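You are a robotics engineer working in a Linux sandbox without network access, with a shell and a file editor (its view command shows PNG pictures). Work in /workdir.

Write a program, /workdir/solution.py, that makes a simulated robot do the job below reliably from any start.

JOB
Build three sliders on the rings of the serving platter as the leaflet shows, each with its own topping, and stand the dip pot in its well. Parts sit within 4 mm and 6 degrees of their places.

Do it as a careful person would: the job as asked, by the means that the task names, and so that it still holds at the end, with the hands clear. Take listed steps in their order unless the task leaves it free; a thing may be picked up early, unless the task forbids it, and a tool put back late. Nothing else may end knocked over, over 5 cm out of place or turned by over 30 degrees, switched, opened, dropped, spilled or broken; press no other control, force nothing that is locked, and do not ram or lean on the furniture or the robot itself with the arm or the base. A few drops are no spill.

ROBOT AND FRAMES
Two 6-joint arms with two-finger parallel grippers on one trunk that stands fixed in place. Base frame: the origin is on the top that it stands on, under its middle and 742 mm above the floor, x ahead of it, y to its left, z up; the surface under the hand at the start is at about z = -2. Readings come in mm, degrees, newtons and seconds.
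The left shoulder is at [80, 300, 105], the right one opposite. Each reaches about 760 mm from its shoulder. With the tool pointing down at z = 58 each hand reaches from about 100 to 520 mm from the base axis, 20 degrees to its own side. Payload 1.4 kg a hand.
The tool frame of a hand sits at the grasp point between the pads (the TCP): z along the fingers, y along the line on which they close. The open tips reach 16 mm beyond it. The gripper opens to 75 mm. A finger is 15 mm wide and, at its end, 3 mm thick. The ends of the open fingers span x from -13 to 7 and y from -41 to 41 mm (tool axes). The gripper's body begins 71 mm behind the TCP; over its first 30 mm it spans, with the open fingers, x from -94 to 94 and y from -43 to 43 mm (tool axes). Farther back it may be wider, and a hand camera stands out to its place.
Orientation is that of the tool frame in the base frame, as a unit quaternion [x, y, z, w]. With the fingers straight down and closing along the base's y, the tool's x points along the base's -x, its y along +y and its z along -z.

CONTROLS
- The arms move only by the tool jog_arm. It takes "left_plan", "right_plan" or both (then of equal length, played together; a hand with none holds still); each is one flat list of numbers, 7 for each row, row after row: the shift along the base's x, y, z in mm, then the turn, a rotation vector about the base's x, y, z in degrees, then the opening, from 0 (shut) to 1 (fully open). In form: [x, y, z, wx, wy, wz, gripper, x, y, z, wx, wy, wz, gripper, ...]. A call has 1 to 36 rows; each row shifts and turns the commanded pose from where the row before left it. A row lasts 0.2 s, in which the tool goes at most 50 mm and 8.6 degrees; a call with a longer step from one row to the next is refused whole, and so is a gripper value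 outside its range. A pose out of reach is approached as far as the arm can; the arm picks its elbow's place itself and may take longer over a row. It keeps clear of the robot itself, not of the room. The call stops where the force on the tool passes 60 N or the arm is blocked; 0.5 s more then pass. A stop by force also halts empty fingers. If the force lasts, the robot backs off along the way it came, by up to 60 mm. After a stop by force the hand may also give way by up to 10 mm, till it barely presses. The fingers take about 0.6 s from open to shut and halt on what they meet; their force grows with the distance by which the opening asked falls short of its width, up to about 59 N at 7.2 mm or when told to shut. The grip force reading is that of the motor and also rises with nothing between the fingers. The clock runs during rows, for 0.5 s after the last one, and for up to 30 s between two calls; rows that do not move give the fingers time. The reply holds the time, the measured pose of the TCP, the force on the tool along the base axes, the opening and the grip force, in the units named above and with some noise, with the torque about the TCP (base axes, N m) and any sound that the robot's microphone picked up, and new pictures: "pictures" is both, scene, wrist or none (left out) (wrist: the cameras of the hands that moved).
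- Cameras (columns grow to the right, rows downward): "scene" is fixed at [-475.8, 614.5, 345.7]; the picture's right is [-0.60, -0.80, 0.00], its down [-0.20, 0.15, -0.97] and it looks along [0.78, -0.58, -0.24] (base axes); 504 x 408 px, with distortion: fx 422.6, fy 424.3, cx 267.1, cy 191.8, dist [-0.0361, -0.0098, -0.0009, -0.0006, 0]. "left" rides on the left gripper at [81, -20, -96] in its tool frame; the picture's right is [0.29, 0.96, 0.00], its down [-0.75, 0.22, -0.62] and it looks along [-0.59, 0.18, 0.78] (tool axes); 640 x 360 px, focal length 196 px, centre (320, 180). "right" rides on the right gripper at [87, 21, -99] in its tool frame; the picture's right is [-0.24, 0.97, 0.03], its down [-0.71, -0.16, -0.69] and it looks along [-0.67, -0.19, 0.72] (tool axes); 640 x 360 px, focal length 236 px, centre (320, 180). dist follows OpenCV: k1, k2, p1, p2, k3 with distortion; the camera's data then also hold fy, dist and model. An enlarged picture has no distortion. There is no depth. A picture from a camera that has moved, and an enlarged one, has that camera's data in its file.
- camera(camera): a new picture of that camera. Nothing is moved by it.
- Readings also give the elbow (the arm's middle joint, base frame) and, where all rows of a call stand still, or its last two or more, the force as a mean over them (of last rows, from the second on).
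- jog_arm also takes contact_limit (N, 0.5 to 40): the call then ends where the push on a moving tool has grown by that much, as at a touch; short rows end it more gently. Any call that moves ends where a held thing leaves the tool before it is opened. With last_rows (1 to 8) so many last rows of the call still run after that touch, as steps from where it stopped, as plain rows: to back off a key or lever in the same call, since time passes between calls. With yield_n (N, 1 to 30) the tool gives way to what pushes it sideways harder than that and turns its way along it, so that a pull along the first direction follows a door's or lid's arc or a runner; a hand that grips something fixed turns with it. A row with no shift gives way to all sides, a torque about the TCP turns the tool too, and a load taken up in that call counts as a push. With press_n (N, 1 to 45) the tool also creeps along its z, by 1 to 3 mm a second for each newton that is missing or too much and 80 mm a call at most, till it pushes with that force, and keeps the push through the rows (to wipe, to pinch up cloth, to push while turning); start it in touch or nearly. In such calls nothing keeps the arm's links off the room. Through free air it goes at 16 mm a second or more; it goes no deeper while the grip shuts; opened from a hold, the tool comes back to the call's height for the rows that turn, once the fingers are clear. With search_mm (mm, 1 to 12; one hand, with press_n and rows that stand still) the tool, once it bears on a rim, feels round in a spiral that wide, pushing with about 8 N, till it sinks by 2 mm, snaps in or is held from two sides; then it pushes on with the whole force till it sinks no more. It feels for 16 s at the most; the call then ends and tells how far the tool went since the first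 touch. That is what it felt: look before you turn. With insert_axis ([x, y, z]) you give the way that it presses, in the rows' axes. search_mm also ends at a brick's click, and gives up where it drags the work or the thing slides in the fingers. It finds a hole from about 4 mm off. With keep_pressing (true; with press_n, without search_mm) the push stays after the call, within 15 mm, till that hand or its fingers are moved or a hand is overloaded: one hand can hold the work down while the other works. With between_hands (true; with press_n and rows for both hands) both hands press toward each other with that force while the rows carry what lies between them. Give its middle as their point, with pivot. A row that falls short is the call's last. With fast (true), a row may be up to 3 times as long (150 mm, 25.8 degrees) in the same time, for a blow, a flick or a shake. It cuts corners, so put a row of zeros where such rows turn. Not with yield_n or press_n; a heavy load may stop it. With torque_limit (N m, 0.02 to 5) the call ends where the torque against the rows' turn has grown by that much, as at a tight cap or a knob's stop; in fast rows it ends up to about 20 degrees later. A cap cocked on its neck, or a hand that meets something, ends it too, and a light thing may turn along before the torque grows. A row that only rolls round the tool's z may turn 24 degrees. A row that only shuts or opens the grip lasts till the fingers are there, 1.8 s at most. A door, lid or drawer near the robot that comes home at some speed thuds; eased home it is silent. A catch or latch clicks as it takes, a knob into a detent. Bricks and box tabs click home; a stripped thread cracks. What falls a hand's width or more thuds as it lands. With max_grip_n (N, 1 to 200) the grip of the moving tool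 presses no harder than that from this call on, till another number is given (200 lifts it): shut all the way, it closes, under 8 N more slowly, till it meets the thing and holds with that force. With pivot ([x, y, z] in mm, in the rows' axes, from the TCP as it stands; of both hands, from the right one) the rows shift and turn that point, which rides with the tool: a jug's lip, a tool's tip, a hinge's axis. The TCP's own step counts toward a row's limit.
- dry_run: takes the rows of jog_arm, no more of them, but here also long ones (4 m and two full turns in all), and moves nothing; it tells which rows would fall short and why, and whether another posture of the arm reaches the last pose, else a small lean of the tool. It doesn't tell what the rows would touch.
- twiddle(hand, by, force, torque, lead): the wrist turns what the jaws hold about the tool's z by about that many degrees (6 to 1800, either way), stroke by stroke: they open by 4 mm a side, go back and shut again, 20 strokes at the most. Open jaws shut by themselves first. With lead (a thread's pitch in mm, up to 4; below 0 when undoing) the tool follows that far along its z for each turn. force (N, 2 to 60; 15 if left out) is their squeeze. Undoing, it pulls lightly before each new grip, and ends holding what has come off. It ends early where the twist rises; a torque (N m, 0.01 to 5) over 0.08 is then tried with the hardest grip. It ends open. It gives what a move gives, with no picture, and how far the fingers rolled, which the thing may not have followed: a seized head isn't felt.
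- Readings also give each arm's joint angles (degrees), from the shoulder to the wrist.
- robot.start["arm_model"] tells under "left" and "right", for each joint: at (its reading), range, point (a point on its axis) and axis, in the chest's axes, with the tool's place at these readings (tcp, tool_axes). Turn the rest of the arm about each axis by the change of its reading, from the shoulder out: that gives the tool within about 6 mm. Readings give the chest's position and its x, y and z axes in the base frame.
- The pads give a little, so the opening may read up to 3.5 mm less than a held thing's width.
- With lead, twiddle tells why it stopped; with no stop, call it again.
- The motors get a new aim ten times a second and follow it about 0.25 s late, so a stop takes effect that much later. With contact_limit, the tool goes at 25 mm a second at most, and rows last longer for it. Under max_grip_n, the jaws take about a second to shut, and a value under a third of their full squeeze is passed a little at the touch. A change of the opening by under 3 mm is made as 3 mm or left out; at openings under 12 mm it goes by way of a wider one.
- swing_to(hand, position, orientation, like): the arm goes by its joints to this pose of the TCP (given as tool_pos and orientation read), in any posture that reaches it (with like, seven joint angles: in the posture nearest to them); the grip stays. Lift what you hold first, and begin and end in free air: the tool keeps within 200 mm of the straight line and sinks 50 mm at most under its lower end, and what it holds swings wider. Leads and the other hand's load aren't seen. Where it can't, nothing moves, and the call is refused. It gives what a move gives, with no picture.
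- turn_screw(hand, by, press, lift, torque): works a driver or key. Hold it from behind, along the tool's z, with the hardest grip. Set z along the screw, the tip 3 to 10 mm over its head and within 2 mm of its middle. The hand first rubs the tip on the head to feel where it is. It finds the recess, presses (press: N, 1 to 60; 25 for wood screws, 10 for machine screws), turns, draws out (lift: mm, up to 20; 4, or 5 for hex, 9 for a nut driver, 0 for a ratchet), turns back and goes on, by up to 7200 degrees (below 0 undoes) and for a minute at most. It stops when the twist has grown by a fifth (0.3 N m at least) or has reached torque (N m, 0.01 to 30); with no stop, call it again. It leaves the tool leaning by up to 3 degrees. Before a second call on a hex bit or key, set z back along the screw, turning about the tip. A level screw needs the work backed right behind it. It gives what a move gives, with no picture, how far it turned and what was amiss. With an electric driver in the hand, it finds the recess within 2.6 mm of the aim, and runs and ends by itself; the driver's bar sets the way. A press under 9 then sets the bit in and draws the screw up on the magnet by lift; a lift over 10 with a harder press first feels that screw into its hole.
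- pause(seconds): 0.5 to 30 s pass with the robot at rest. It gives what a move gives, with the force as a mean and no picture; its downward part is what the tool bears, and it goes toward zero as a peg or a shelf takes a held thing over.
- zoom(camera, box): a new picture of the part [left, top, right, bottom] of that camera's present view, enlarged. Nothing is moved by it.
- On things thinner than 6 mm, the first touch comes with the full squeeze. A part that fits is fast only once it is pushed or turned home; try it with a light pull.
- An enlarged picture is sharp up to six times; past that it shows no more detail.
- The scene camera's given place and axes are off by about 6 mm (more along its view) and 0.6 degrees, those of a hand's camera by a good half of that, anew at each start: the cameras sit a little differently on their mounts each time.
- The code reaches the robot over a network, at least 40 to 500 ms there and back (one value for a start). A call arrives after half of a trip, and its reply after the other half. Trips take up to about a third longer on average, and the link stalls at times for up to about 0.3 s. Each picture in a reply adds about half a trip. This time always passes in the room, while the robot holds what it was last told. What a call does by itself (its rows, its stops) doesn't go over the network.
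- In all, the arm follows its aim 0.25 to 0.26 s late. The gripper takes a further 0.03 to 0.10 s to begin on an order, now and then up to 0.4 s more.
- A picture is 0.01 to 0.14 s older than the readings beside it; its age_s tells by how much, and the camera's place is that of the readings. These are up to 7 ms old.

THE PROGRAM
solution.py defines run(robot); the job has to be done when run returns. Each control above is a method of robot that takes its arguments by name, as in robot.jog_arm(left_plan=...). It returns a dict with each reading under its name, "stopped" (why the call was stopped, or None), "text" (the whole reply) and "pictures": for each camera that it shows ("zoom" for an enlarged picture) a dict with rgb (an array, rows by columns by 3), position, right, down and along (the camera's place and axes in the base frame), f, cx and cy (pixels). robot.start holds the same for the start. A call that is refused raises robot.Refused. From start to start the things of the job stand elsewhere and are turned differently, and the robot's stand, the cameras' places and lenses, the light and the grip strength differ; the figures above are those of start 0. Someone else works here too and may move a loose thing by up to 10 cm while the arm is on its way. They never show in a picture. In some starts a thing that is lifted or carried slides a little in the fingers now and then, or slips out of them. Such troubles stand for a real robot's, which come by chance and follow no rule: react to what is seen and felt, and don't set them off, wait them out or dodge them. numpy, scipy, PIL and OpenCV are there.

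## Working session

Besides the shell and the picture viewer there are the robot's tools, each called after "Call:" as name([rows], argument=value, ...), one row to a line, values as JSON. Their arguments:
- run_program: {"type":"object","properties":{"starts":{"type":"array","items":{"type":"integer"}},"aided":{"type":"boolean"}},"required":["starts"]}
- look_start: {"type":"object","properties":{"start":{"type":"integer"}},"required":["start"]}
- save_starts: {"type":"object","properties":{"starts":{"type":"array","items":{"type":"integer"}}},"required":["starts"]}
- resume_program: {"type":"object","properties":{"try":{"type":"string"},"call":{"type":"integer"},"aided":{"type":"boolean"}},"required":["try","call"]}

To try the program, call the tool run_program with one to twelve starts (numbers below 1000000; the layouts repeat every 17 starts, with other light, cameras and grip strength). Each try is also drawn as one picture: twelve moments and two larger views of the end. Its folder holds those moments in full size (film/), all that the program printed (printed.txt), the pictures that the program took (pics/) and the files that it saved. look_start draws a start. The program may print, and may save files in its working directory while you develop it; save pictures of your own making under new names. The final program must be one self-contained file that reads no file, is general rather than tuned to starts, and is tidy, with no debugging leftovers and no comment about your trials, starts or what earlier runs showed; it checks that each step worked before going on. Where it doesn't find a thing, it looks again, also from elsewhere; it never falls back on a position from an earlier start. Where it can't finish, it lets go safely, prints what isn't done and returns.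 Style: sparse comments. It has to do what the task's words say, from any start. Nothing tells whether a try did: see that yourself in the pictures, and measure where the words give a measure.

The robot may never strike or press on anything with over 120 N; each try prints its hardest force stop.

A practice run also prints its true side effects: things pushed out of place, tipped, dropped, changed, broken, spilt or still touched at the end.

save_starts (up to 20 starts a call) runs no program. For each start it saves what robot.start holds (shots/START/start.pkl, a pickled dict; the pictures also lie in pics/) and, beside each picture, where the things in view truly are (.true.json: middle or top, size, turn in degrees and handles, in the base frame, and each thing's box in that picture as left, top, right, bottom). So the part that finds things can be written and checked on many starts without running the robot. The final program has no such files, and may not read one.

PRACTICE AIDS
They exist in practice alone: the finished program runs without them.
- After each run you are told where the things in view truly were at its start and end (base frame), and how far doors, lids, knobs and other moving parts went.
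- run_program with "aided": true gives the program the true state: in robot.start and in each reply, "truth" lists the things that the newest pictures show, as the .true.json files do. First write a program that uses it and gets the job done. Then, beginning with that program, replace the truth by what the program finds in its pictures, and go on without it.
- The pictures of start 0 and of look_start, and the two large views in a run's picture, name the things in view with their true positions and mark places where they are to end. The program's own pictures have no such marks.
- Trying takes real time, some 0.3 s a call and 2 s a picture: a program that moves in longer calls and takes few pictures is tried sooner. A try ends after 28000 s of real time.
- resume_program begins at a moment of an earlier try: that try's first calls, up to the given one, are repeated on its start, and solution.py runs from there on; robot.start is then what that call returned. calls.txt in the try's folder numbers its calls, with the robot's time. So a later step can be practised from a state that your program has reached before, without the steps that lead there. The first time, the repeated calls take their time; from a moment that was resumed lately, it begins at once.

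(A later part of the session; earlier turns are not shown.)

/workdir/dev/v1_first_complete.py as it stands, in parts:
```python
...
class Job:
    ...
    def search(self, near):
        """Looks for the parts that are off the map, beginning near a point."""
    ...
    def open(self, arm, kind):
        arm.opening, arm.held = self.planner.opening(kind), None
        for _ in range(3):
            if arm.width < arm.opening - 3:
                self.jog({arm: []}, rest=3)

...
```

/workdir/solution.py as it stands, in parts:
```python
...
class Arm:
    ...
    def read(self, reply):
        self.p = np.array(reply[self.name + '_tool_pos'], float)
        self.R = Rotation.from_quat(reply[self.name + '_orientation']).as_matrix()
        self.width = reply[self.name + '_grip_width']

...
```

Call:
run_program(starts=[417,418,419,420,421,422,423,424])

```text
start 417: the program ran to its end; ended at 802 s after 730 calls; force stops 0; side effects: none; picture: runs/038_start417/film.png
truly, at the start (base frame, mm): serving platter middle [312.0, -80.0, 1.0], turned -157.0 degrees; bottom bun middle [297.0, -393.0, 4.0], turned 36.0 degrees; fried patty middle [358.0, 329.0, 3.0], turned -87.0 degrees; tomato slice middle [241.0, 327.0, 1.0], turned 137.0 degrees; sesame top bun middle [384.0, -320.0, 10.0], turned -126.0 degrees; bottom bun middle [252.0, 244.0, 4.0], turned -12.0 degrees; fried patty middle [363.0, 247.0, 3.0], turned -37.0 degrees; onion slice middle [295.0, -475.0, 1.0], turned -41.0 degrees; sesame top bun middle [458.0, 211.0, 10.0], turned 150.0 degrees; bottom bun middle [271.0, 170.0, 4.0], turned -32.0 degrees; fried patty middle [368.0, 165.0, 3.0], turned 13.0 degrees; pineapple slice middle [298.0, -311.0, 1.0], turned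 9.0 degrees; sesame top bun middle [399.0, -462.0, 10.0], turned 16.0 degrees; dip pot middle [410.0, -392.0, 14.0], turned 3.0 degrees; white tray middle [348.0, 246.0, -2.0], turned -87.0 degrees; cream tray middle [385.0, -395.0, -2.0], turned -91.0 degrees
truly, at the end (base frame, mm): serving platter middle [312.0, -80.0, 1.0], turned -157.0 degrees; bottom bun middle [390.0, -12.0, 18.0], turned 109.0 degrees; fried patty middle [299.0, -50.0, 33.0], turned -149.0 degrees; tomato slice middle [389.0, -12.0, 45.0], turned 54.0 degrees; sesame top bun middle [209.0, -88.0, 65.0], turned -66.0 degrees; bottom bun middle [299.0, -51.0, 18.0], turned -63.0 degrees; fried patty middle [209.0, -88.0, 33.0], turned -96.0 degrees; onion slice middle [299.0, -50.0, 45.0], turned 53.0 degrees; sesame top bun middle [298.0, -50.0, 64.0], turned 97.0 degrees; bottom bun middle [209.0, -89.0, 18.0], turned -69.0 degrees; fried patty middle [390.0, -13.0, 33.0], turned 5.0 degrees; pineapple slice middle [209.0, -88.0, 45.0], turned 88.0 degrees; sesame top bun middle [389.0, -11.0, 64.0], turned 32.0 degrees; dip pot middle [285.0, -140.0, 22.0], turned 46.0 degrees; napkin middle [331.0, 508.0, 17.0], its own corners [[365.0, 556.0, -7.0], [207.0, 517.0, 0.0], [367.0, 440.0, 28.0], [455.0, 471.0, -6.0]], 21% lying open; cream tray middle [385.0, -395.0, -2.0], turned -91.0 degrees
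The platter is complete.

start 418: the program ran to its end; ended at 525 s after 487 calls; force stops 0; side effects: none; picture: runs/038_start418/film.png
truly, at the start (base frame, mm): serving platter middle [286.0, -49.0, 2.0], turned -19.0 degrees; bottom bun middle [281.0, 330.0, 5.0], turned -122.0 degrees; fried patty middle [366.0, 334.0, 4.0], turned -92.0 degrees; tomato slice middle [237.0, -369.0, 2.0], turned 149.0 degrees; sesame top bun middle [432.0, 209.0, 11.0], turned 111.0 degrees; bottom bun middle [270.0, 258.0, 5.0], turned 98.0 degrees; fried patty middle [362.0, 252.0, 4.0], turned -42.0 degrees; onion slice middle [229.0, -455.0, 2.0], turned -42.0 degrees; sesame top bun middle [353.0, -370.0, 11.0], turned -89.0 degrees; bottom bun middle [261.0, 179.0, 5.0], turned -81.0 degrees; fried patty middle [359.0, 170.0, 4.0], turned 8.0 degrees; pineapple slice middle [236.0, -291.0, 2.0], turned 8.0 degrees; sesame top bun middle [333.0, -475.0, 11.0], turned 55.0 degrees; dip pot middle [339.0, -296.0, 16.0], turned -48.0 degrees; white tray middle [348.0, 252.0, -2.0], turned -92.0 degrees; cream tray middle [320.0, -377.0, -2.0], turned -92.0 degrees
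truly, at the end (base frame, mm): serving platter middle [286.0, -49.0, 2.0], turned -19.0 degrees; bottom bun middle [273.0, -81.0, 20.0], turned 139.0 degrees; fried patty middle [374.0, -117.0, 36.0], turned -178.0 degrees; sesame top bun middle [274.0, -82.0, 69.0], turned 54.0 degrees; bottom bun middle [176.0, -48.0, 20.0], turned 27.0 degrees; fried patty middle [176.0, -49.0, 36.0], turned -46.0 degrees; onion slice middle [275.0, -82.0, 49.0], turned 54.0 degrees; sesame top bun middle [175.0, -47.0, 69.0], turned -9.0 degrees; bottom bun middle [374.0, -116.0, 20.0], turned -118.0 degrees; fried patty middle [274.0, -81.0, 36.0], turned -80.0 degrees; pineapple slice middle [376.0, -116.0, 49.0], turned 66.0 degrees; sesame top bun middle [375.0, -115.0, 70.0], turned 159.0 degrees; dip pot middle [352.0, -21.0, 24.0], turned -45.0 degrees; cream tray middle [320.0, -377.0, -2.0], turned -92.0 degrees; napkin middle [351.0, 513.0, 18.0], its own corners [[390.0, 557.0, -7.0], [228.0, 536.0, 1.0], [379.0, 442.0, 28.0], [471.0, 463.0, -5.0]], 21% lying open; white tray middle [348.0, 252.0, -2.0], turned -92.0 degrees
The platter is complete.

start 419: the program ran to its end; ended at 252 s after 97 calls; force stops 0; side effects: none; picture: runs/038_start419/film.png
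truly, at the start (base frame, mm): serving platter middle [216.0, 120.0, 7.0], turned -170.0 degrees; bottom bun middle [250.0, 505.0, 10.0], turned -71.0 degrees; fried patty middle [332.0, 509.0, 9.0], turned -89.0 degrees; tomato slice middle [250.0, -224.0, 7.0], turned 125.0 degrees; sesame top bun middle [375.0, -132.0, 15.0], turned -150.0 degrees; bottom bun middle [257.0, 419.0, 10.0], turned -149.0 degrees; fried patty middle [333.0, 428.0, 9.0], turned -39.0 degrees; onion slice middle [282.0, -296.0, 7.0], turned -34.0 degrees; sesame top bun middle [389.0, -201.0, 15.0], turned 6.0 degrees; bottom bun middle [231.0, 357.0, 10.0], turned -92.0 degrees; fried patty middle [334.0, 346.0, 9.0], turned 11.0 degrees; sesame top bun middle [371.0, -295.0, 15.0], turned -40.0 degrees; dip pot middle [448.0, 367.0, 19.0], turned -150.0 degrees; cream tray middle [361.0, -206.0, 4.0], turned -84.0 degrees; white tray middle [319.0, 427.0, 4.0], turned -89.0 degrees; slider platter leaflet middle [608.0, 134.0, 131.0], turned -87.0 degrees
truly, at the end (base frame, mm): serving platter middle [216.0, 120.0, 7.0], turned -170.0 degrees; bottom bun middle [250.0, 505.0, 10.0], turned -71.0 degrees; fried patty middle [332.0, 509.0, 9.0], turned -89.0 degrees; tomato slice middle [250.0, -224.0, 7.0], turned 125.0 degrees; sesame top bun middle [375.0, -132.0, 15.0], turned -150.0 degrees; bottom bun middle [257.0, 419.0, 10.0], turned -149.0 degrees; fried patty middle [333.0, 428.0, 9.0], turned -39.0 degrees; onion slice middle [282.0, -296.0, 7.0], turned -34.0 degrees; sesame top bun middle [389.0, -201.0, 15.0], turned 6.0 degrees; bottom bun middle [231.0, 357.0, 10.0], turned -92.0 degrees; fried patty middle [334.0, 346.0, 9.0], turned 11.0 degrees; pineapple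 slice middle [265.0, -134.0, 7.0], turned 16.0 degrees; sesame top bun middle [371.0, -295.0, 15.0], turned -40.0 degrees; dip pot middle [435.0, 224.0, 15.0], turned -175.0 degrees; white tray middle [319.0, 427.0, 4.0], turned -89.0 degrees; cream tray middle [361.0, -206.0, 4.0], turned -84.0 degrees
Stopped: not found again: dip pot. Not in place: dip pot, bottom bun, bottom bun, bottom bun, patty, patty, patty, tomato, onion, pineapple, top bun, top bun, top bun

start 420: the program ran to its end; ended at 604 s after 460 calls; force stops 0; side effects: none; picture: runs/038_start420/film.png
truly, at the start (base frame, mm): serving platter middle [219.0, 63.0, -1.0], turned -179.0 degrees; bottom bun middle [182.0, 366.0, 2.0], turned 171.0 degrees; fried patty middle [295.0, 389.0, 1.0], turned -83.0 degrees; tomato slice middle [266.0, -328.0, -1.0], turned 49.0 degrees; sesame top bun middle [369.0, -219.0, 8.0], turned -72.0 degrees; bottom bun middle [218.0, 307.0, 2.0], turned 128.0 degrees; fried patty middle [306.0, 311.0, 1.0], turned -33.0 degrees; onion slice middle [262.0, -392.0, -1.0], turned -40.0 degrees; sesame top bun middle [366.0, -377.0, 8.0], turned 14.0 degrees; bottom bun middle [190.0, 217.0, 2.0], turned -114.0 degrees; fried patty middle [316.0, 232.0, 1.0], turned 17.0 degrees; pineapple slice middle [261.0, -233.0, -1.0], turned 10.0 degrees; sesame top bun middle [395.0, 280.0, 8.0], turned -72.0 degrees; dip pot middle [375.0, -311.0, 12.0], turned -174.0 degrees; cream tray middle [347.0, -312.0, -4.0], turned -90.0 degrees; white tray middle [292.0, 309.0, -4.0], turned -83.0 degrees
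truly, at the end (base frame, mm): serving platter middle [219.0, 63.0, -1.0], turned -179.0 degrees; bottom bun middle [316.0, 96.0, 16.0], turned 67.0 degrees; fried patty middle [315.0, 97.0, 31.0], turned -180.0 degrees; tomato slice middle [315.0, 97.0, 43.0], turned 168.0 degrees; sesame top bun middle [315.0, 97.0, 62.0], turned -90.0 degrees; bottom bun middle [120.0, 93.0, 16.0], turned 53.0 degrees; fried patty middle [121.0, 92.0, 31.0], turned -87.0 degrees; onion slice middle [217.0, 95.0, 43.0], turned 63.0 degrees; sesame top bun middle [121.0, 92.0, 63.0], turned -130.0 degrees; bottom bun middle [218.0, 95.0, 16.0], turned 157.0 degrees; fried patty middle [217.0, 94.0, 31.0], turned 10.0 degrees; pineapple slice middle [120.0, 91.0, 43.0], turned 63.0 degrees; sesame top bun middle [217.0, 95.0, 62.0], turned -119.0 degrees; dip pot middle [171.0, 17.0, 20.0], turned -142.0 degrees; white tray middle [292.0, 309.0, -4.0], turned -83.0 degrees; cream tray middle [347.0, -312.0, -4.0], turned -90.0 degrees
The platter is complete.

start 421: the program ran to its end; ended at 1068 s after 780 calls; force stops 0; side effects: none; picture: runs/038_start421/film.png
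truly, at the start (base frame, mm): serving platter middle [274.0, 179.0, 0.0], turned 171.0 degrees; bottom bun middle [255.0, -236.0, 3.0], turned -117.0 degrees; fried patty middle [442.0, 510.0, 2.0], turned -97.0 degrees; tomato slice middle [337.0, 532.0, 0.0], turned -7.0 degrees; sesame top bun middle [361.0, -152.0, 9.0], turned -139.0 degrees; bottom bun middle [322.0, 453.0, 3.0], turned 153.0 degrees; fried patty middle [433.0, 430.0, 2.0], turned -47.0 degrees; onion slice middle [244.0, -306.0, 0.0], turned -48.0 degrees; sesame top bun middle [376.0, -232.0, 9.0], turned 114.0 degrees; bottom bun middle [332.0, 355.0, 3.0], turned 67.0 degrees; fried patty middle [423.0, 350.0, 2.0], turned 3.0 degrees; pineapple slice middle [266.0, -147.0, 0.0], turned 2.0 degrees; sesame top bun middle [503.0, 346.0, 9.0], turned 105.0 degrees; dip pot middle [355.0, -303.0, 13.0], turned 34.0 degrees; cream tray middle [341.0, -238.0, -3.0], turned -98.0 degrees; white tray middle [419.0, 432.0, -3.0], turned -97.0 degrees
truly, at the end (base frame, mm): serving platter middle [274.0, 179.0, 0.0], turned 171.0 degrees; bottom bun middle [279.0, 208.0, 17.0], turned -109.0 degrees; fried patty middle [374.0, 194.0, 32.0], turned 169.0 degrees; tomato slice middle [373.0, 195.0, 44.0], turned -95.0 degrees; sesame top bun middle [374.0, 195.0, 62.0], turned -103.0 degrees; bottom bun middle [183.0, 225.0, 17.0], turned 102.0 degrees; fried patty middle [279.0, 209.0, 32.0], turned -75.0 degrees; sesame top bun middle [278.0, 210.0, 62.0], turned -161.0 degrees; bottom bun middle [374.0, 193.0, 17.0], turned 27.0 degrees; fried patty middle [183.0, 225.0, 32.0], turned -3.0 degrees; pineapple slice middle [184.0, 225.0, 44.0], turned 67.0 degrees; sesame top bun middle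 [184.0, 225.0, 63.0], turned 102.0 degrees; cream tray middle [341.0, -238.0, -3.0], turned -98.0 degrees; white tray middle [418.0, 432.0, -3.0], turned -97.0 degrees; napkin middle [448.0, 680.0, 17.0], its own corners [[490.0, 722.0, -8.0], [327.0, 710.0, -1.0], [471.0, 608.0, 27.0], [564.0, 623.0, -7.0]], 21% lying open
The platter is complete.

start 422: the program ran to its end; ended at 703 s after 401 calls; force stops 0; side effects: none; picture: runs/038_start422/film.png
truly, at the start (base frame, mm): serving platter middle [344.0, 14.0, 3.0], turned -171.0 degrees; bottom bun middle [297.0, 397.0, 5.0], turned 73.0 degrees; fried patty middle [406.0, 374.0, 4.0], turned -97.0 degrees; tomato slice middle [283.0, -370.0, 2.0], turned 17.0 degrees; sesame top bun middle [388.0, -308.0, 12.0], turned 75.0 degrees; bottom bun middle [300.0, 312.0, 5.0], turned 49.0 degrees; fried patty middle [397.0, 295.0, 4.0], turned -47.0 degrees; onion slice middle [263.0, -457.0, 2.0], turned -46.0 degrees; sesame top bun middle [385.0, -391.0, 12.0], turned -54.0 degrees; bottom bun middle [286.0, 236.0, 5.0], turned -118.0 degrees; fried patty middle [387.0, 215.0, 4.0], turned 3.0 degrees; pineapple slice middle [279.0, -298.0, 3.0], turned 4.0 degrees; sesame top bun middle [379.0, -469.0, 12.0], turned 109.0 degrees; dip pot middle [471.0, 210.0, 16.0], turned 148.0 degrees; white tray middle [382.0, 297.0, -1.0], turned -97.0 degrees; cream tray middle [356.0, -386.0, -1.0], turned -96.0 degrees
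truly, at the end (base frame, mm): 
Stopped: not found again: top bun. Not in place: top bun, top bun, top bun

start 423: the program ran to its end; ended at 535 s after 430 calls; force stops 0; side effects: none; picture: runs/038_start423/film.png
truly, at the start (base frame, mm): serving platter middle [285.0, 145.0, 4.0], turned -168.0 degrees; bottom bun middle [240.0, 404.0, 7.0], turned 93.0 degrees; fried patty middle [323.0, 500.0, 6.0], turned -83.0 degrees; tomato slice middle [224.0, 471.0, 4.0], turned -102.0 degrees; sesame top bun middle [418.0, -119.0, 13.0], turned -75.0 degrees; bottom bun middle [304.0, -212.0, 7.0], turned 43.0 degrees; fried patty middle [333.0, 417.0, 6.0], turned -33.0 degrees; onion slice middle [318.0, -304.0, 4.0], turned -33.0 degrees; sesame top bun middle [420.0, -215.0, 13.0], turned -168.0 degrees; bottom bun middle [253.0, 324.0, 7.0], turned 45.0 degrees; fried patty middle [344.0, 334.0, 6.0], turned 17.0 degrees; pineapple slice middle [297.0, -138.0, 4.0], turned 17.0 degrees; sesame top bun middle [422.0, -302.0, 13.0], turned 153.0 degrees; dip pot middle [450.0, 372.0, 17.0], turned 162.0 degrees; cream tray middle [397.0, -210.0, 1.0], turned -83.0 degrees; white tray middle [318.0, 415.0, 1.0], turned -83.0 degrees
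truly, at the end (base frame, mm): serving platter middle [285.0, 145.0, 4.0], turned -168.0 degrees; fried patty middle [374.0, 196.0, 36.0], turned -148.0 degrees; tomato slice middle [375.0, 196.0, 48.0], turned -165.0 degrees; sesame top bun middle [278.0, 177.0, 67.0], turned -67.0 degrees; bottom bun middle [374.0, 195.0, 21.0], turned 46.0 degrees; sesame top bun middle [375.0, 196.0, 67.0], turned -89.0 degrees; dip pot middle [246.0, 89.0, 25.0], turned 105.0 degrees; white tray middle [318.0, 415.0, 1.0], turned -83.0 degrees; napkin middle [292.0, 671.0, 20.0], its own corners [[324.0, 721.0, -5.0], [167.0, 674.0, 3.0], [331.0, 606.0, 31.0], [418.0, 641.0, -3.0]], 21% lying open; cream tray middle [397.0, -210.0, 1.0], turned -83.0 degrees
The platter is complete.

start 424: the program ran to its end; ended at 504 s after 445 calls; force stops 0; side effects: none; picture: runs/038_start424/film.png
truly, at the start (base frame, mm): serving platter middle [307.0, 63.0, 3.0], turned 9.0 degrees; fried patty middle [304.0, 469.0, 4.0], turned -85.0 degrees; tomato slice middle [251.0, -232.0, 2.0], turned -63.0 degrees; sesame top bun middle [345.0, -149.0, 11.0], turned -88.0 degrees; bottom bun middle [193.0, 391.0, 5.0], turned 131.0 degrees; fried patty middle [311.0, 391.0, 4.0], turned -35.0 degrees; onion slice middle [255.0, -310.0, 2.0], turned -37.0 degrees; sesame top bun middle [396.0, 359.0, 11.0], turned 31.0 degrees; bottom bun middle [228.0, 315.0, 5.0], turned -125.0 degrees; fried patty middle [317.0, 313.0, 4.0], turned 15.0 degrees; pineapple slice middle [247.0, -154.0, 3.0], turned 13.0 degrees; sesame top bun middle [373.0, -296.0, 11.0], turned 31.0 degrees; dip pot middle [327.0, -216.0, 15.0], turned 17.0 degrees; cream tray middle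 [335.0, -228.0, -1.0], turned -87.0 degrees; white tray middle [297.0, 390.0, -1.0], turned -85.0 degrees; slider platter leaflet middle [597.0, 81.0, 126.0], turned -86.0 degrees
truly, at the end (base frame, mm): serving platter middle [307.0, 63.0, 3.0], turned 9.0 degrees; bottom bun middle [214.0, 15.0, 20.0], turned 134.0 degrees; fried patty middle [311.0, 32.0, 35.0], turned 160.0 degrees; sesame top bun middle [411.0, 48.0, 67.0], turned -91.0 degrees; bottom bun middle [311.0, 31.0, 20.0], turned 26.0 degrees; fried patty middle [215.0, 14.0, 35.0], turned -113.0 degrees; sesame top bun middle [312.0, 31.0, 66.0], turned -41.0 degrees; bottom bun middle [409.0, 48.0, 20.0], turned 150.0 degrees; fried patty middle [411.0, 47.0, 35.0], turned -86.0 degrees; pineapple slice middle [411.0, 47.0, 47.0], turned 45.0 degrees; sesame top bun middle [215.0, 15.0, 66.0], turned 97.0 degrees; dip pot middle [348.0, 116.0, 24.0], turned 45.0 degrees; white tray middle [297.0, 390.0, -1.0], turned -85.0 degrees; cream tray middle [335.0, -228.0, -1.0], turned -87.0 degrees; napkin middle [291.0, 661.0, 19.0], its own corners [[326.0, 709.0, -6.0], [167.0, 671.0, 2.0], [327.0, 593.0, 29.0], [415.0, 624.0, -4.0]], 21% lying open
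The platter is complete.
```

```bash
cd /workdir && ls runs/037_start408 runs/037_start408/film shots | tr '\n' ' '; cat dev/ev.py; sed -n 1,14p dev/pl.py; ls shots/0 shots/0/pics
```

```text
runs/037_start408: calls.txt film film.png pics printed.txt solution.py  runs/037_start408/film: 00_0s.png 01_39s.png 02_84s.png 03_111s.png 04_139s.png 05_173s.png 06_227s.png 07_284s.png 08_352s.png 09_433s.png 10_569s.png 11_706s.png  shots: 0 1 10 11 12 13 14 15 16 17 18 19 2 20 21 22 3 34 37 4 5 54 6 7 71 8 9 import sys,pickle,numpy as np,re,glob
np.set_printoptions(precision=1,suppress=True,linewidth=200)
for d in sys.argv[1:]:
    o=open(d+'/out.txt').read();L=pickle.load(open(d+'/log.pkl','rb'))
    c=lambda w:o.count(w)
    print(d.split('/')[-1],'|',[l for l in o.split('\n') if l[:1] not in(' ','')][-1][:70],'| plans',c('PLAN'),'stock',c('stock'),'moved',c('moved'),'found',c('found '),'shift',c('shifted'),'!!',c('!!'),'notseen',c('not seen'),'t',[r['time'] for _,_,r in L if 'time' in r][-1])
    T=None
    for n,kw,r in L:
        if r['pictures'] and r.get('truth') and any(t['name'].startswith('serv') for t in r['truth']):T=r['truth']
    if not T:continue
    P=[t for t in T if t['name'].startswith('serv')][0];s=P['size'][0]/300;a=np.radians(P['yaw']);R=np.array([[np.cos(a),-np.sin(a)],[np.sin(a),np.cos(a)]])
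    G=np.array([[-98,-32],[0,-32],[98,-32],[49,45]])*s;out=[[],[],[],[]]
    for t in sorted([t for t in T if 'centre' in t],key=lambda t:t['centre'][2]):
        if t['name'].split()[-1] in('bun','patty','slice','pot'):
            e=np.linalg.norm((np.array(t['centre'][:2])-P['centre'][:2])@R-G,axis=1)
            if e.min()<30:out[e.argmin()].append(f"{t['name'][:3]} {e.min():.1f}"+(f"/{t['tilt']}°" if t['tilt'] else ''))
    print('     ',' | '.join(' '.join(x) for x in out))
# pl.py RUN..: per placement: true error in the hand's frame (x toward camera, y closing) before release, after opening, after rising, at the end
import sys,pickle,numpy as np
NM={'bottom bun':'bottom bun','patty':'fried patty','tomato':'tomato slice','onion':'onion slice','pineapple':'pineapple slice','top bun':'sesame top bun','dip pot':'dip pot'}
def plat(T):
    P=[t for t in T if t['name'].startswith('serv')][0];s=P['size'][0]/300;a=np.radians(P['yaw']);R=np.array([[np.cos(a),-np.sin(a)],[np.sin(a),np.cos(a)]])
    return np.array([[-98,-32],[0,-32],[98,-32],[49,45]])*s@R.T+P['centre'][:2],s
if __name__=='__main__':
  for d in sys.argv[1:]:
    L=pickle.load(open(d+'/log.pkl','rb'));SN=pickle.load(open(d+'/snap.pkl','rb'));G,s=plat(L[0][2]['truth']);print(d,'size ratio %.3f'%(SN[-1]['common'][2]/s))
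    for i,sn in enumerate(SN[:-1]):
        if sn['held'] and not SN[i+1]['held']:
            kind=sn['held'][0];g=min(G,key=lambda g:np.linalg.norm(g-sn['hand_p'][:2]));y=sn['hand_R'][:2,1];y=y/np.linalg.norm(y);A=np.array([[-y[1],y[0]],y]);out=[]
            for k in (i,i+1,i+2,-1):
                T=[t for t in L[SN[min(k,len(SN)-1)]['call']][2]['truth'] if t['name']==NM[kind]]
shots/0:
pics
start.pkl

shots/0/pics:
000_left.json
000_left.png
000_left.true.json
000_right.json
000_right.png
000_right.true.json
000_scene.json
000_scene.png
000_scene.true.json
```

View /workdir/runs/038_start419/film.png

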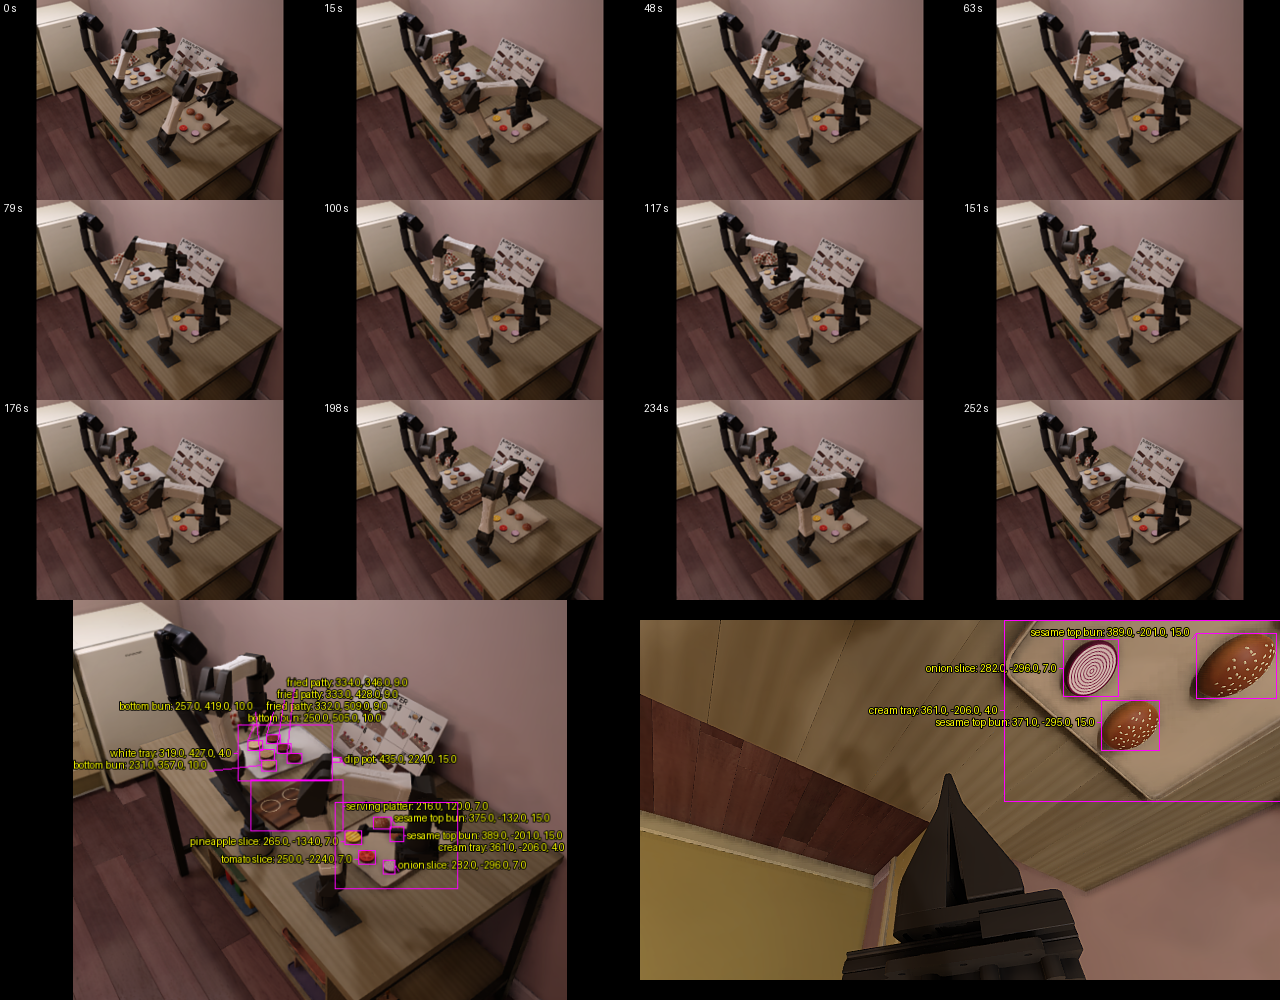

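View /workdir/runs/038_start422/film.png

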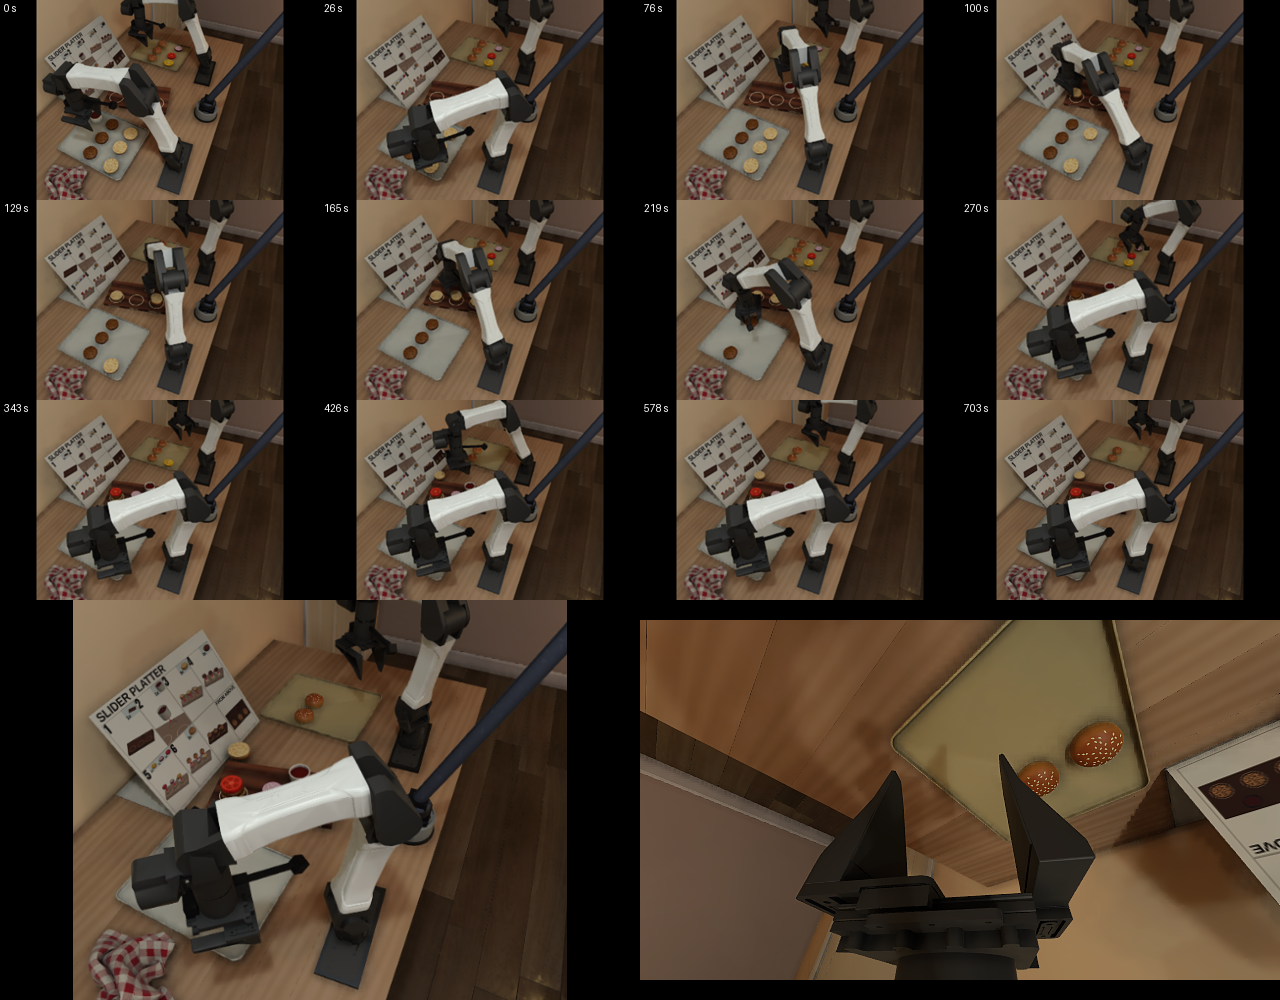

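```bash
cd /workdir && cat dev/pm.py; ls runs/038_start419/pics | grep png | tr '\n' ' ' | cut -c1-900; echo; sed -n 18,50p runs/038_start419/calls.txt | cut -c1-160
```

```text
# pm.py RUN from to cols [pattern]
import sys,glob,os,cv2,numpy as np
d,a,b,cols=sys.argv[1],int(sys.argv[2]),int(sys.argv[3]),int(sys.argv[4]);pat=sys.argv[5] if len(sys.argv)>5 else ''
F=sorted(glob.glob(d+'/pics/*.png'),key=lambda f:int(os.path.basename(f).split('_')[0]))
F=[f for f in F if a<=int(os.path.basename(f).split('_')[0])<=b and (('zoom' not in f) if pat=='w' else pat in f)]
w=1600//cols;h=w*9//16;ims=[]
for f in F:
    im=cv2.resize(cv2.imread(f),(w,h),interpolation=cv2.INTER_AREA);cv2.putText(im,os.path.basename(f)[:-4],(3,14),0,.5,(0,255,255),1,cv2.LINE_AA);ims.append(im)
while len(ims)%cols:ims.append(0*ims[0])
cv2.imwrite('/workdir/dev/m1.png',np.vstack([np.hstack(ims[i:i+cols]) for i in range(0,len(ims),cols)]));print(len(F))
000_left.png 000_right.png 000_scene.png 002_zoom.png 003_zoom.png 005_zoom.png 006_zoom.png 009_zoom.png 010_zoom.png 012_zoom.png 013_zoom.png 014_left.png 014_right.png 015_left.png 015_right.png 017_left.png 017_right.png 018_left.png 018_right.png 023_left.png 024_zoom.png 026_zoom.png 028_zoom.png 034_zoom.png 036_zoom.png 046_left.png 049_left.png 051_left.png 054_left.png 057_left.png 060_left.png 063_left.png 066_left.png 069_left.png 072_left.png 074_left.png 077_left.png 080_left.png 083_left.png 085_left.png 089_right.png 092_right.png 094_right.png 097_right.png 099_right.png 102_right.png 104_right.png 107_right.png 109_right.png 112_right.png 114_right.png 116_right.png 118_right.png 121_right.png 

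18 40.5 s jog_arm
19 40.6 s camera
20 40.8 s zoom
21 42.1 s jog_arm
22 42.2 s zoom
23 43.5 s jog_arm
24 43.6 s zoom
25 44.5 s jog_arm
26 45.2 s jog_arm
27 47.7 s jog_arm
28 49.0 s jog_arm
29 49.1 s zoom
30 50.5 s jog_arm
31 50.5 s zoom
32 51.9 s jog_arm
33 55.8 s jog_arm
34 57.9 s pause
35 58.9 s jog_arm
36 60.5 s jog_arm
37 62.7 s jog_arm
38 63.7 s jog_arm
39 63.8 s camera
40 68.1 s jog_arm
41 68.2 s camera
42 72.5 s jog_arm
43 72.6 s camera
44 78.9 s jog_arm
45 79.0 s camera
46 86.0 s jog_arm
47 86.1 s camera
48 92.9 s jog_arm
49 93.0 s camera
50 100.3 s jog_arm
```

```bash
cd /workdir && python3 dev/pm.py runs/038_start419 46 69 3 w
```

```text
9
```

View /workdir/dev/m1.png

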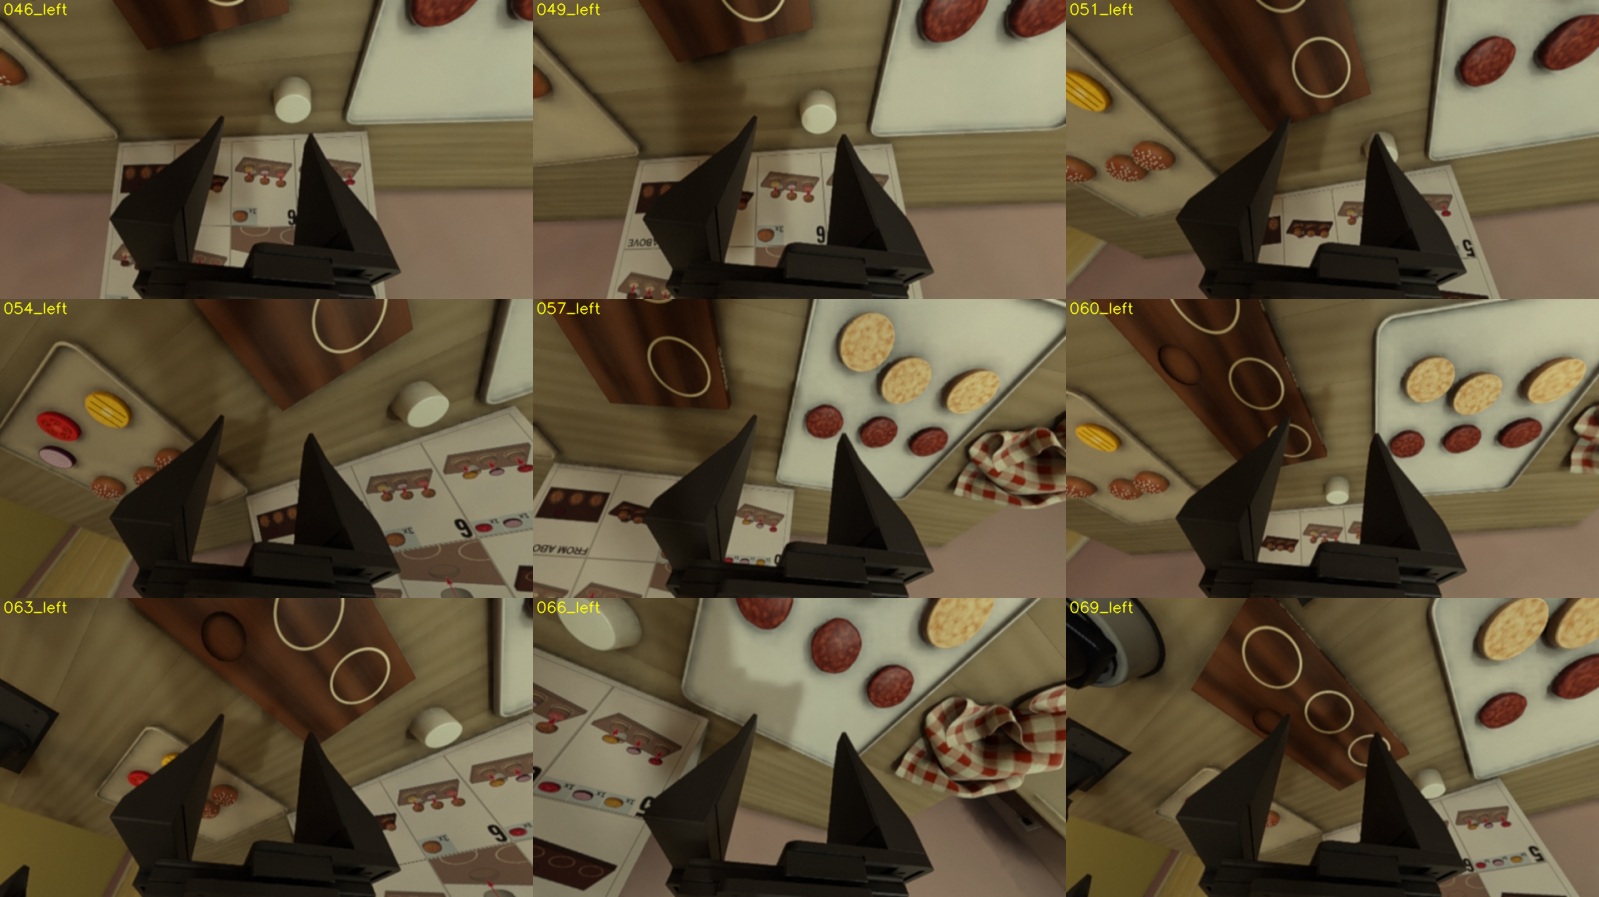

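```bash
cd /workdir && cat > dev/t62.py <<'E'
import glob,re,os,pickle,numpy as np
n=0
for d in sorted(glob.glob('runs/0[123]*')):
    if not os.path.exists(d+'/solution.py'):continue
    inj='INJECT' in open(d+'/solution.py').read()
    calls=open(d+'/calls.txt').read().split('\n')
    if len(calls)<60:continue
    n+=not inj
    if os.path.exists(d+'/out.txt'):
        L=open(d+'/out.txt').read().split('\n');kind=plan=''
        for i,l in enumerate(L):
            if l.startswith('   width'):kind=l[9:]
            if l.startswith('PLAN'):plan=re.search(r'tilt \d+',l)[0]
            if 'left the tool' in l and not any('INJECT' in x for x in L[i-4:i+1]):
                f=[x for x in L[i:i+60] if x.startswith('   found')][:1]
                print(d[5:],'I'*inj,kind,plan,re.search(r'row \d+',l) and re.search(r'row \d+',l)[0],L[i+1].strip()[:34],f and f[0][9:70])
    elif any('pause' in c for c in calls):print(d[5:],'pauses',[c.split()[0] for c in calls if 'pause' in c],len(calls))
print(n)
E
python3 dev/t62.py
```

```text
013_start0  dip pot -1.7 10.9 tilt 0 row 4 width bottom bun -7.1 1.1 []
013_start0  bottom bun -7.1 1.1 tilt 0 row 4 width bottom bun -9.3 2.6 []
013_start0  bottom bun -9.3 2.6 tilt 0 row 4 width bottom bun -8.1 0.7 []
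013_start0  bottom bun -8.1 0.7 tilt 0 row 4 width bottom bun -6.9 0.0 []
013_start0  bottom bun -6.9 0.0 tilt 0 row 3 width bottom bun -6.6 0.2 []
014_start0  dip pot -1.6 10.6 tilt 0 row 4 width bottom bun -7.8 1.4 []
014_start0  bottom bun -7.8 1.4 tilt 0 row 4 width bottom bun -7.3 1.7 []
014_start0  bottom bun -7.3 1.7 tilt 0 row 4 width bottom bun -7.8 1.2 []
014_start1  dip pot -2.0 11.1 tilt 0 row 4 width bottom bun -7.5 2.8 []
014_start1  bottom bun -7.5 2.8 tilt 0 row 4 width bottom bun -9.1 5.0 []
014_start2  dip pot -1.6 11.2 tilt 0 row 4 width bottom bun -7.9 2.0 []
014_start2  bottom bun -7.9 2.0 tilt 0 row 4 width bottom bun -9.0 2.0 []
014_start2  bottom bun -9.0 2.0 tilt 0 row 2 look 39 True [] absent [] [0. 0. 0 []
014_start2  bottom bun -9.0 2.0 tilt 20 row 4 width bottom bun -7.9 4.1 []
019_start3  onion -1.4 1.8 tilt 0 row 3 look 111 True ['top'] absent [] [  onion [ 276.4 -634.6   -5.1] [-0.  0.  1.]
020_start2  bottom bun -7.1 tilt 10 row 6 travel [ 288.  -166.4   80.4] [-1. bottom bun [ 302.3 -156.3   39.3] [0.1 0.  1. ]
020_start4  pineapple -0.6 tilt 28 row 3 look 116 True ['top', 'top', 'oni' pineapple [ 307.4 -162.7    7.2] [ 0. -0.  1.]
023_start5  pineapple -0.9 tilt 10 row 3 travel [ 246.8 -159.7   80.7] [-0. pineapple [ 253.3 -162.9   -2. ] [0. 0. 1.]
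024_start2  bottom bun -4.1 tilt 0 row 3 travel [ 254.3 -494.    78.4] [-1. bottom bun [ 253.4 -492.9   -1.2] [-0. -0.  1.]
024_start6  tomato -5.3 tilt 0 row 2 look 103 ['pla'] absent [] [0.5 0. []
024_start7  tomato -12.2 tilt 0 row 1 settle [ -6.6 -12.6  15.9] []
025_start12  patty -0.2 tilt 0 row 3 held [-1.2  0.  18.6] raw [-4.7  1 patty [317.6 308.3  -7.8] [-0.  0.  1.]
025_start12  top bun -7.8 tilt 10 row 3 look 170 ['pla'] absent [] [-0.9   []
026_start3  top bun -5.0 tilt 28 row 6 travel [468.7  67.4 135.5] [ 0.6 - top bun [489.   62.1   4.4] [-0.  0.  1.]
028_start214 I top bun -7.7 tilt 0 row 20 travel [171.4 -49.5 105.7] [15.9 - top bun [223.5 -74.1  29.1] [-0.1  0.1  1. ]
029_start210 I pineapple 0.4 tilt 0 row 11 !! INJECT drop at [352.7 -52.3  86 pineapple [ 362.7 -114.9    1.6] [ 0. -0.  1.]
029_start213 I tomato -8.4 tilt 10 row 11 travel [383.8  -9.6  79.5] [-48.8  tomato [291.8 295.3  -6.3] [-0. -0.  1.]
029_start215 I tomato -6.0 tilt 10 row 3 travel [325.9 123.2 135. ] [1.9 0. tomato [328.2 120.8  28.1] [-0. -0.  1.]
030_start217  top bun -1.2 tilt 20 row 1 travel [ 376.7 -230.6   70.7] [  0 top bun [ 382.1 -225.7   -6.1] [-0.  0.  1.]
030_start230  bottom bun -3.6 tilt 0 row 17 travel [294.9 -48.9  49.1] [ 2.6   bottom bun [304.8 -16.6  12.4] [-0.  0.  1.]
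032_start308 pauses ['94'] 418
032_start311 pauses ['349'] 412
033_start316 pauses ['187', '292'] 435
033_start320 pauses ['146', '249'] 433
033_start321 pauses ['117', '313'] 525
034_start314  pineapple -0.2 tilt 10 row 3 travel [ 244.1 -120.4   82.7] [-0. pineapple [ 251.4 -124.3    2.8] [-0. -0.  1.]
035_start312 I patty 0.7 tilt 0 row 3 travel [370.9 360.7  80.8] [ 0.6 - patty [387.  352.8   2.1] [0. 0. 1.]
035_start321 I dip pot -1.5 tilt 10 row 17 travel [247.   86.3  83.7] [17.9   dip pot [307.  105.9  16.1] [ 0. -0.  1.]
035_start321 I onion -1.1 tilt 28 row 15 travel [279.9 162.3  80.6] [ 105.7 onion [ 375.6 -198.9   -2.6] [-0.  0.  1.]
035_start321 I top bun -2.6 tilt 0 row 3 travel [361.4 107.1  97.2] [ 2.  - top bun [395.8 102.8  10. ] [0.1 0.1 1. ]
036_start371  patty 0.4 tilt 10 row 3 !! lift first 11.176389738256574 4 patty [411.  368.3  -0.3] [-0.  0.  1.]
037_start408 pauses ['223', '490', '604'] 644
037_start409 pauses ['101', '423'] 460
038_start417 pauses ['627'] 731
038_start419 pauses ['34'] 98
038_start420 pauses ['356'] 461
038_start421 pauses ['198', '221', '272', '618'] 781
038_start422 pauses ['331'] 402
038_start424 pauses ['278'] 446
107
```

```bash
cd /workdir && md5sum solution.py dev/final_v2.py && sed -n 325,340p runs/038_start422/calls.txt && ls runs/038_start422/pics | grep png | sort -n | tail -36 | tr '\n' ' '; cat dev/inject_old.py | head -50
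```

```text
fd0893a8efeffaea08742830a80a0709  solution.py
fd0893a8efeffaea08742830a80a0709  dev/final_v2.py
325 397.4 s jog_arm
326 397.6 s zoom
327 399.0 s jog_arm
328 399.2 s zoom
329 401.1 s jog_arm
330 407.7 s jog_arm
331 409.9 s pause
332 411.0 s jog_arm
333 412.9 s jog_arm
334 415.0 s jog_arm
335 416.1 s jog_arm
336 417.2 s jog_arm
337 417.4 s camera
338 425.8 s jog_arm
339 426.0 s camera
340 437.1 s jog_arm
349_zoom.png 353_right.png 354_zoom.png 356_zoom.png 358_zoom.png 362_zoom.png 364_zoom.png 374_right.png 377_right.png 379_right.png 381_right.png 384_right.png 386_right.png 390_left.png 393_right.png 395_right.png 398_right.png 400_right.png 403_left.png 406_left.png 408_left.png 410_left.png 413_right.png 416_right.png 418_right.png 420_right.png 424_left.png 426_left.png 428_left.png 430_left.png 434_right.png 437_left.png 439_left.png 441_left.png 444_left.png 446_left.png 

# ---- development: provoked faults ----
_rng = np.random.default_rng()
_put, _jog, _S = Job.put, Job.jog, dict(pot=1, drop=False, drops=0, platter=_rng.random() < 0.4)
def _put2(self, plan, point):
    kind = plan.part.kind
    if _S['platter']:
        _S['platter'] = False; P = self.scene.platter; self.scene.forget(P); a = _rng.random() * 6.28
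        d = _rng.uniform(20, 80) * np.array([np.cos(a), np.sin(a), 0]); P.p, P.R = P.p + d, rot(_rng.uniform(-.3, .3) * UP) @ P.R
        print('   !! INJECT platter', d)
    elif kind == 'dip pot' and _S['pot'] and plan.stop is None:
        _S['pot'] -= 1; a = _rng.random() * 6.28; d = _rng.uniform(3.5, 7) * np.array([np.cos(a), np.sin(a), 0])
        print('   !! INJECT pot', d)
        settle = self.settle
        self.settle = lambda arm, pt, target, across, above: settle(arm, pt, target + d + 4 * UP * (across > .9), across, above)
        try: return _put(self, plan, point)
        finally: del self.settle
    _S['drop'] = kind != 'dip pot' and _S['drops'] < 4 and _rng.random() < 0.3
    return _put(self, plan, point)
def _jog2(self, steps, rest=1, **options):
    (arm, rows), = list(steps.items())[:1]
    if _S['drop'] and arm.held and rows and norm(np.sum(rows, 0)[:2]) > 80:
        _S['drop'] = False; _S['drops'] += 1; k = _rng.integers(len(rows) // 4, len(rows))
        reply = _jog(self, {arm: rows[:k + 1]}, 1)
        arm.opening = 75.; _jog(self, {arm: []}, 3); arm.opening = 0.; _jog(self, {arm: []}, 16)
        print('   !! INJECT drop at', arm.pose()[0], (arm.pose()[0] - self.scene.platter.p) @ self.scene.platter.R)
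        return {**reply, 'stopped': 'the held thing left the tool'}
    return _jog(self, steps, rest, **options)
Job.put, Job.jog = _put2, _jog2
```

```bash
cd /workdir && python3 dev/pm.py runs/038_start422 362 381 3
```

```text
6
```

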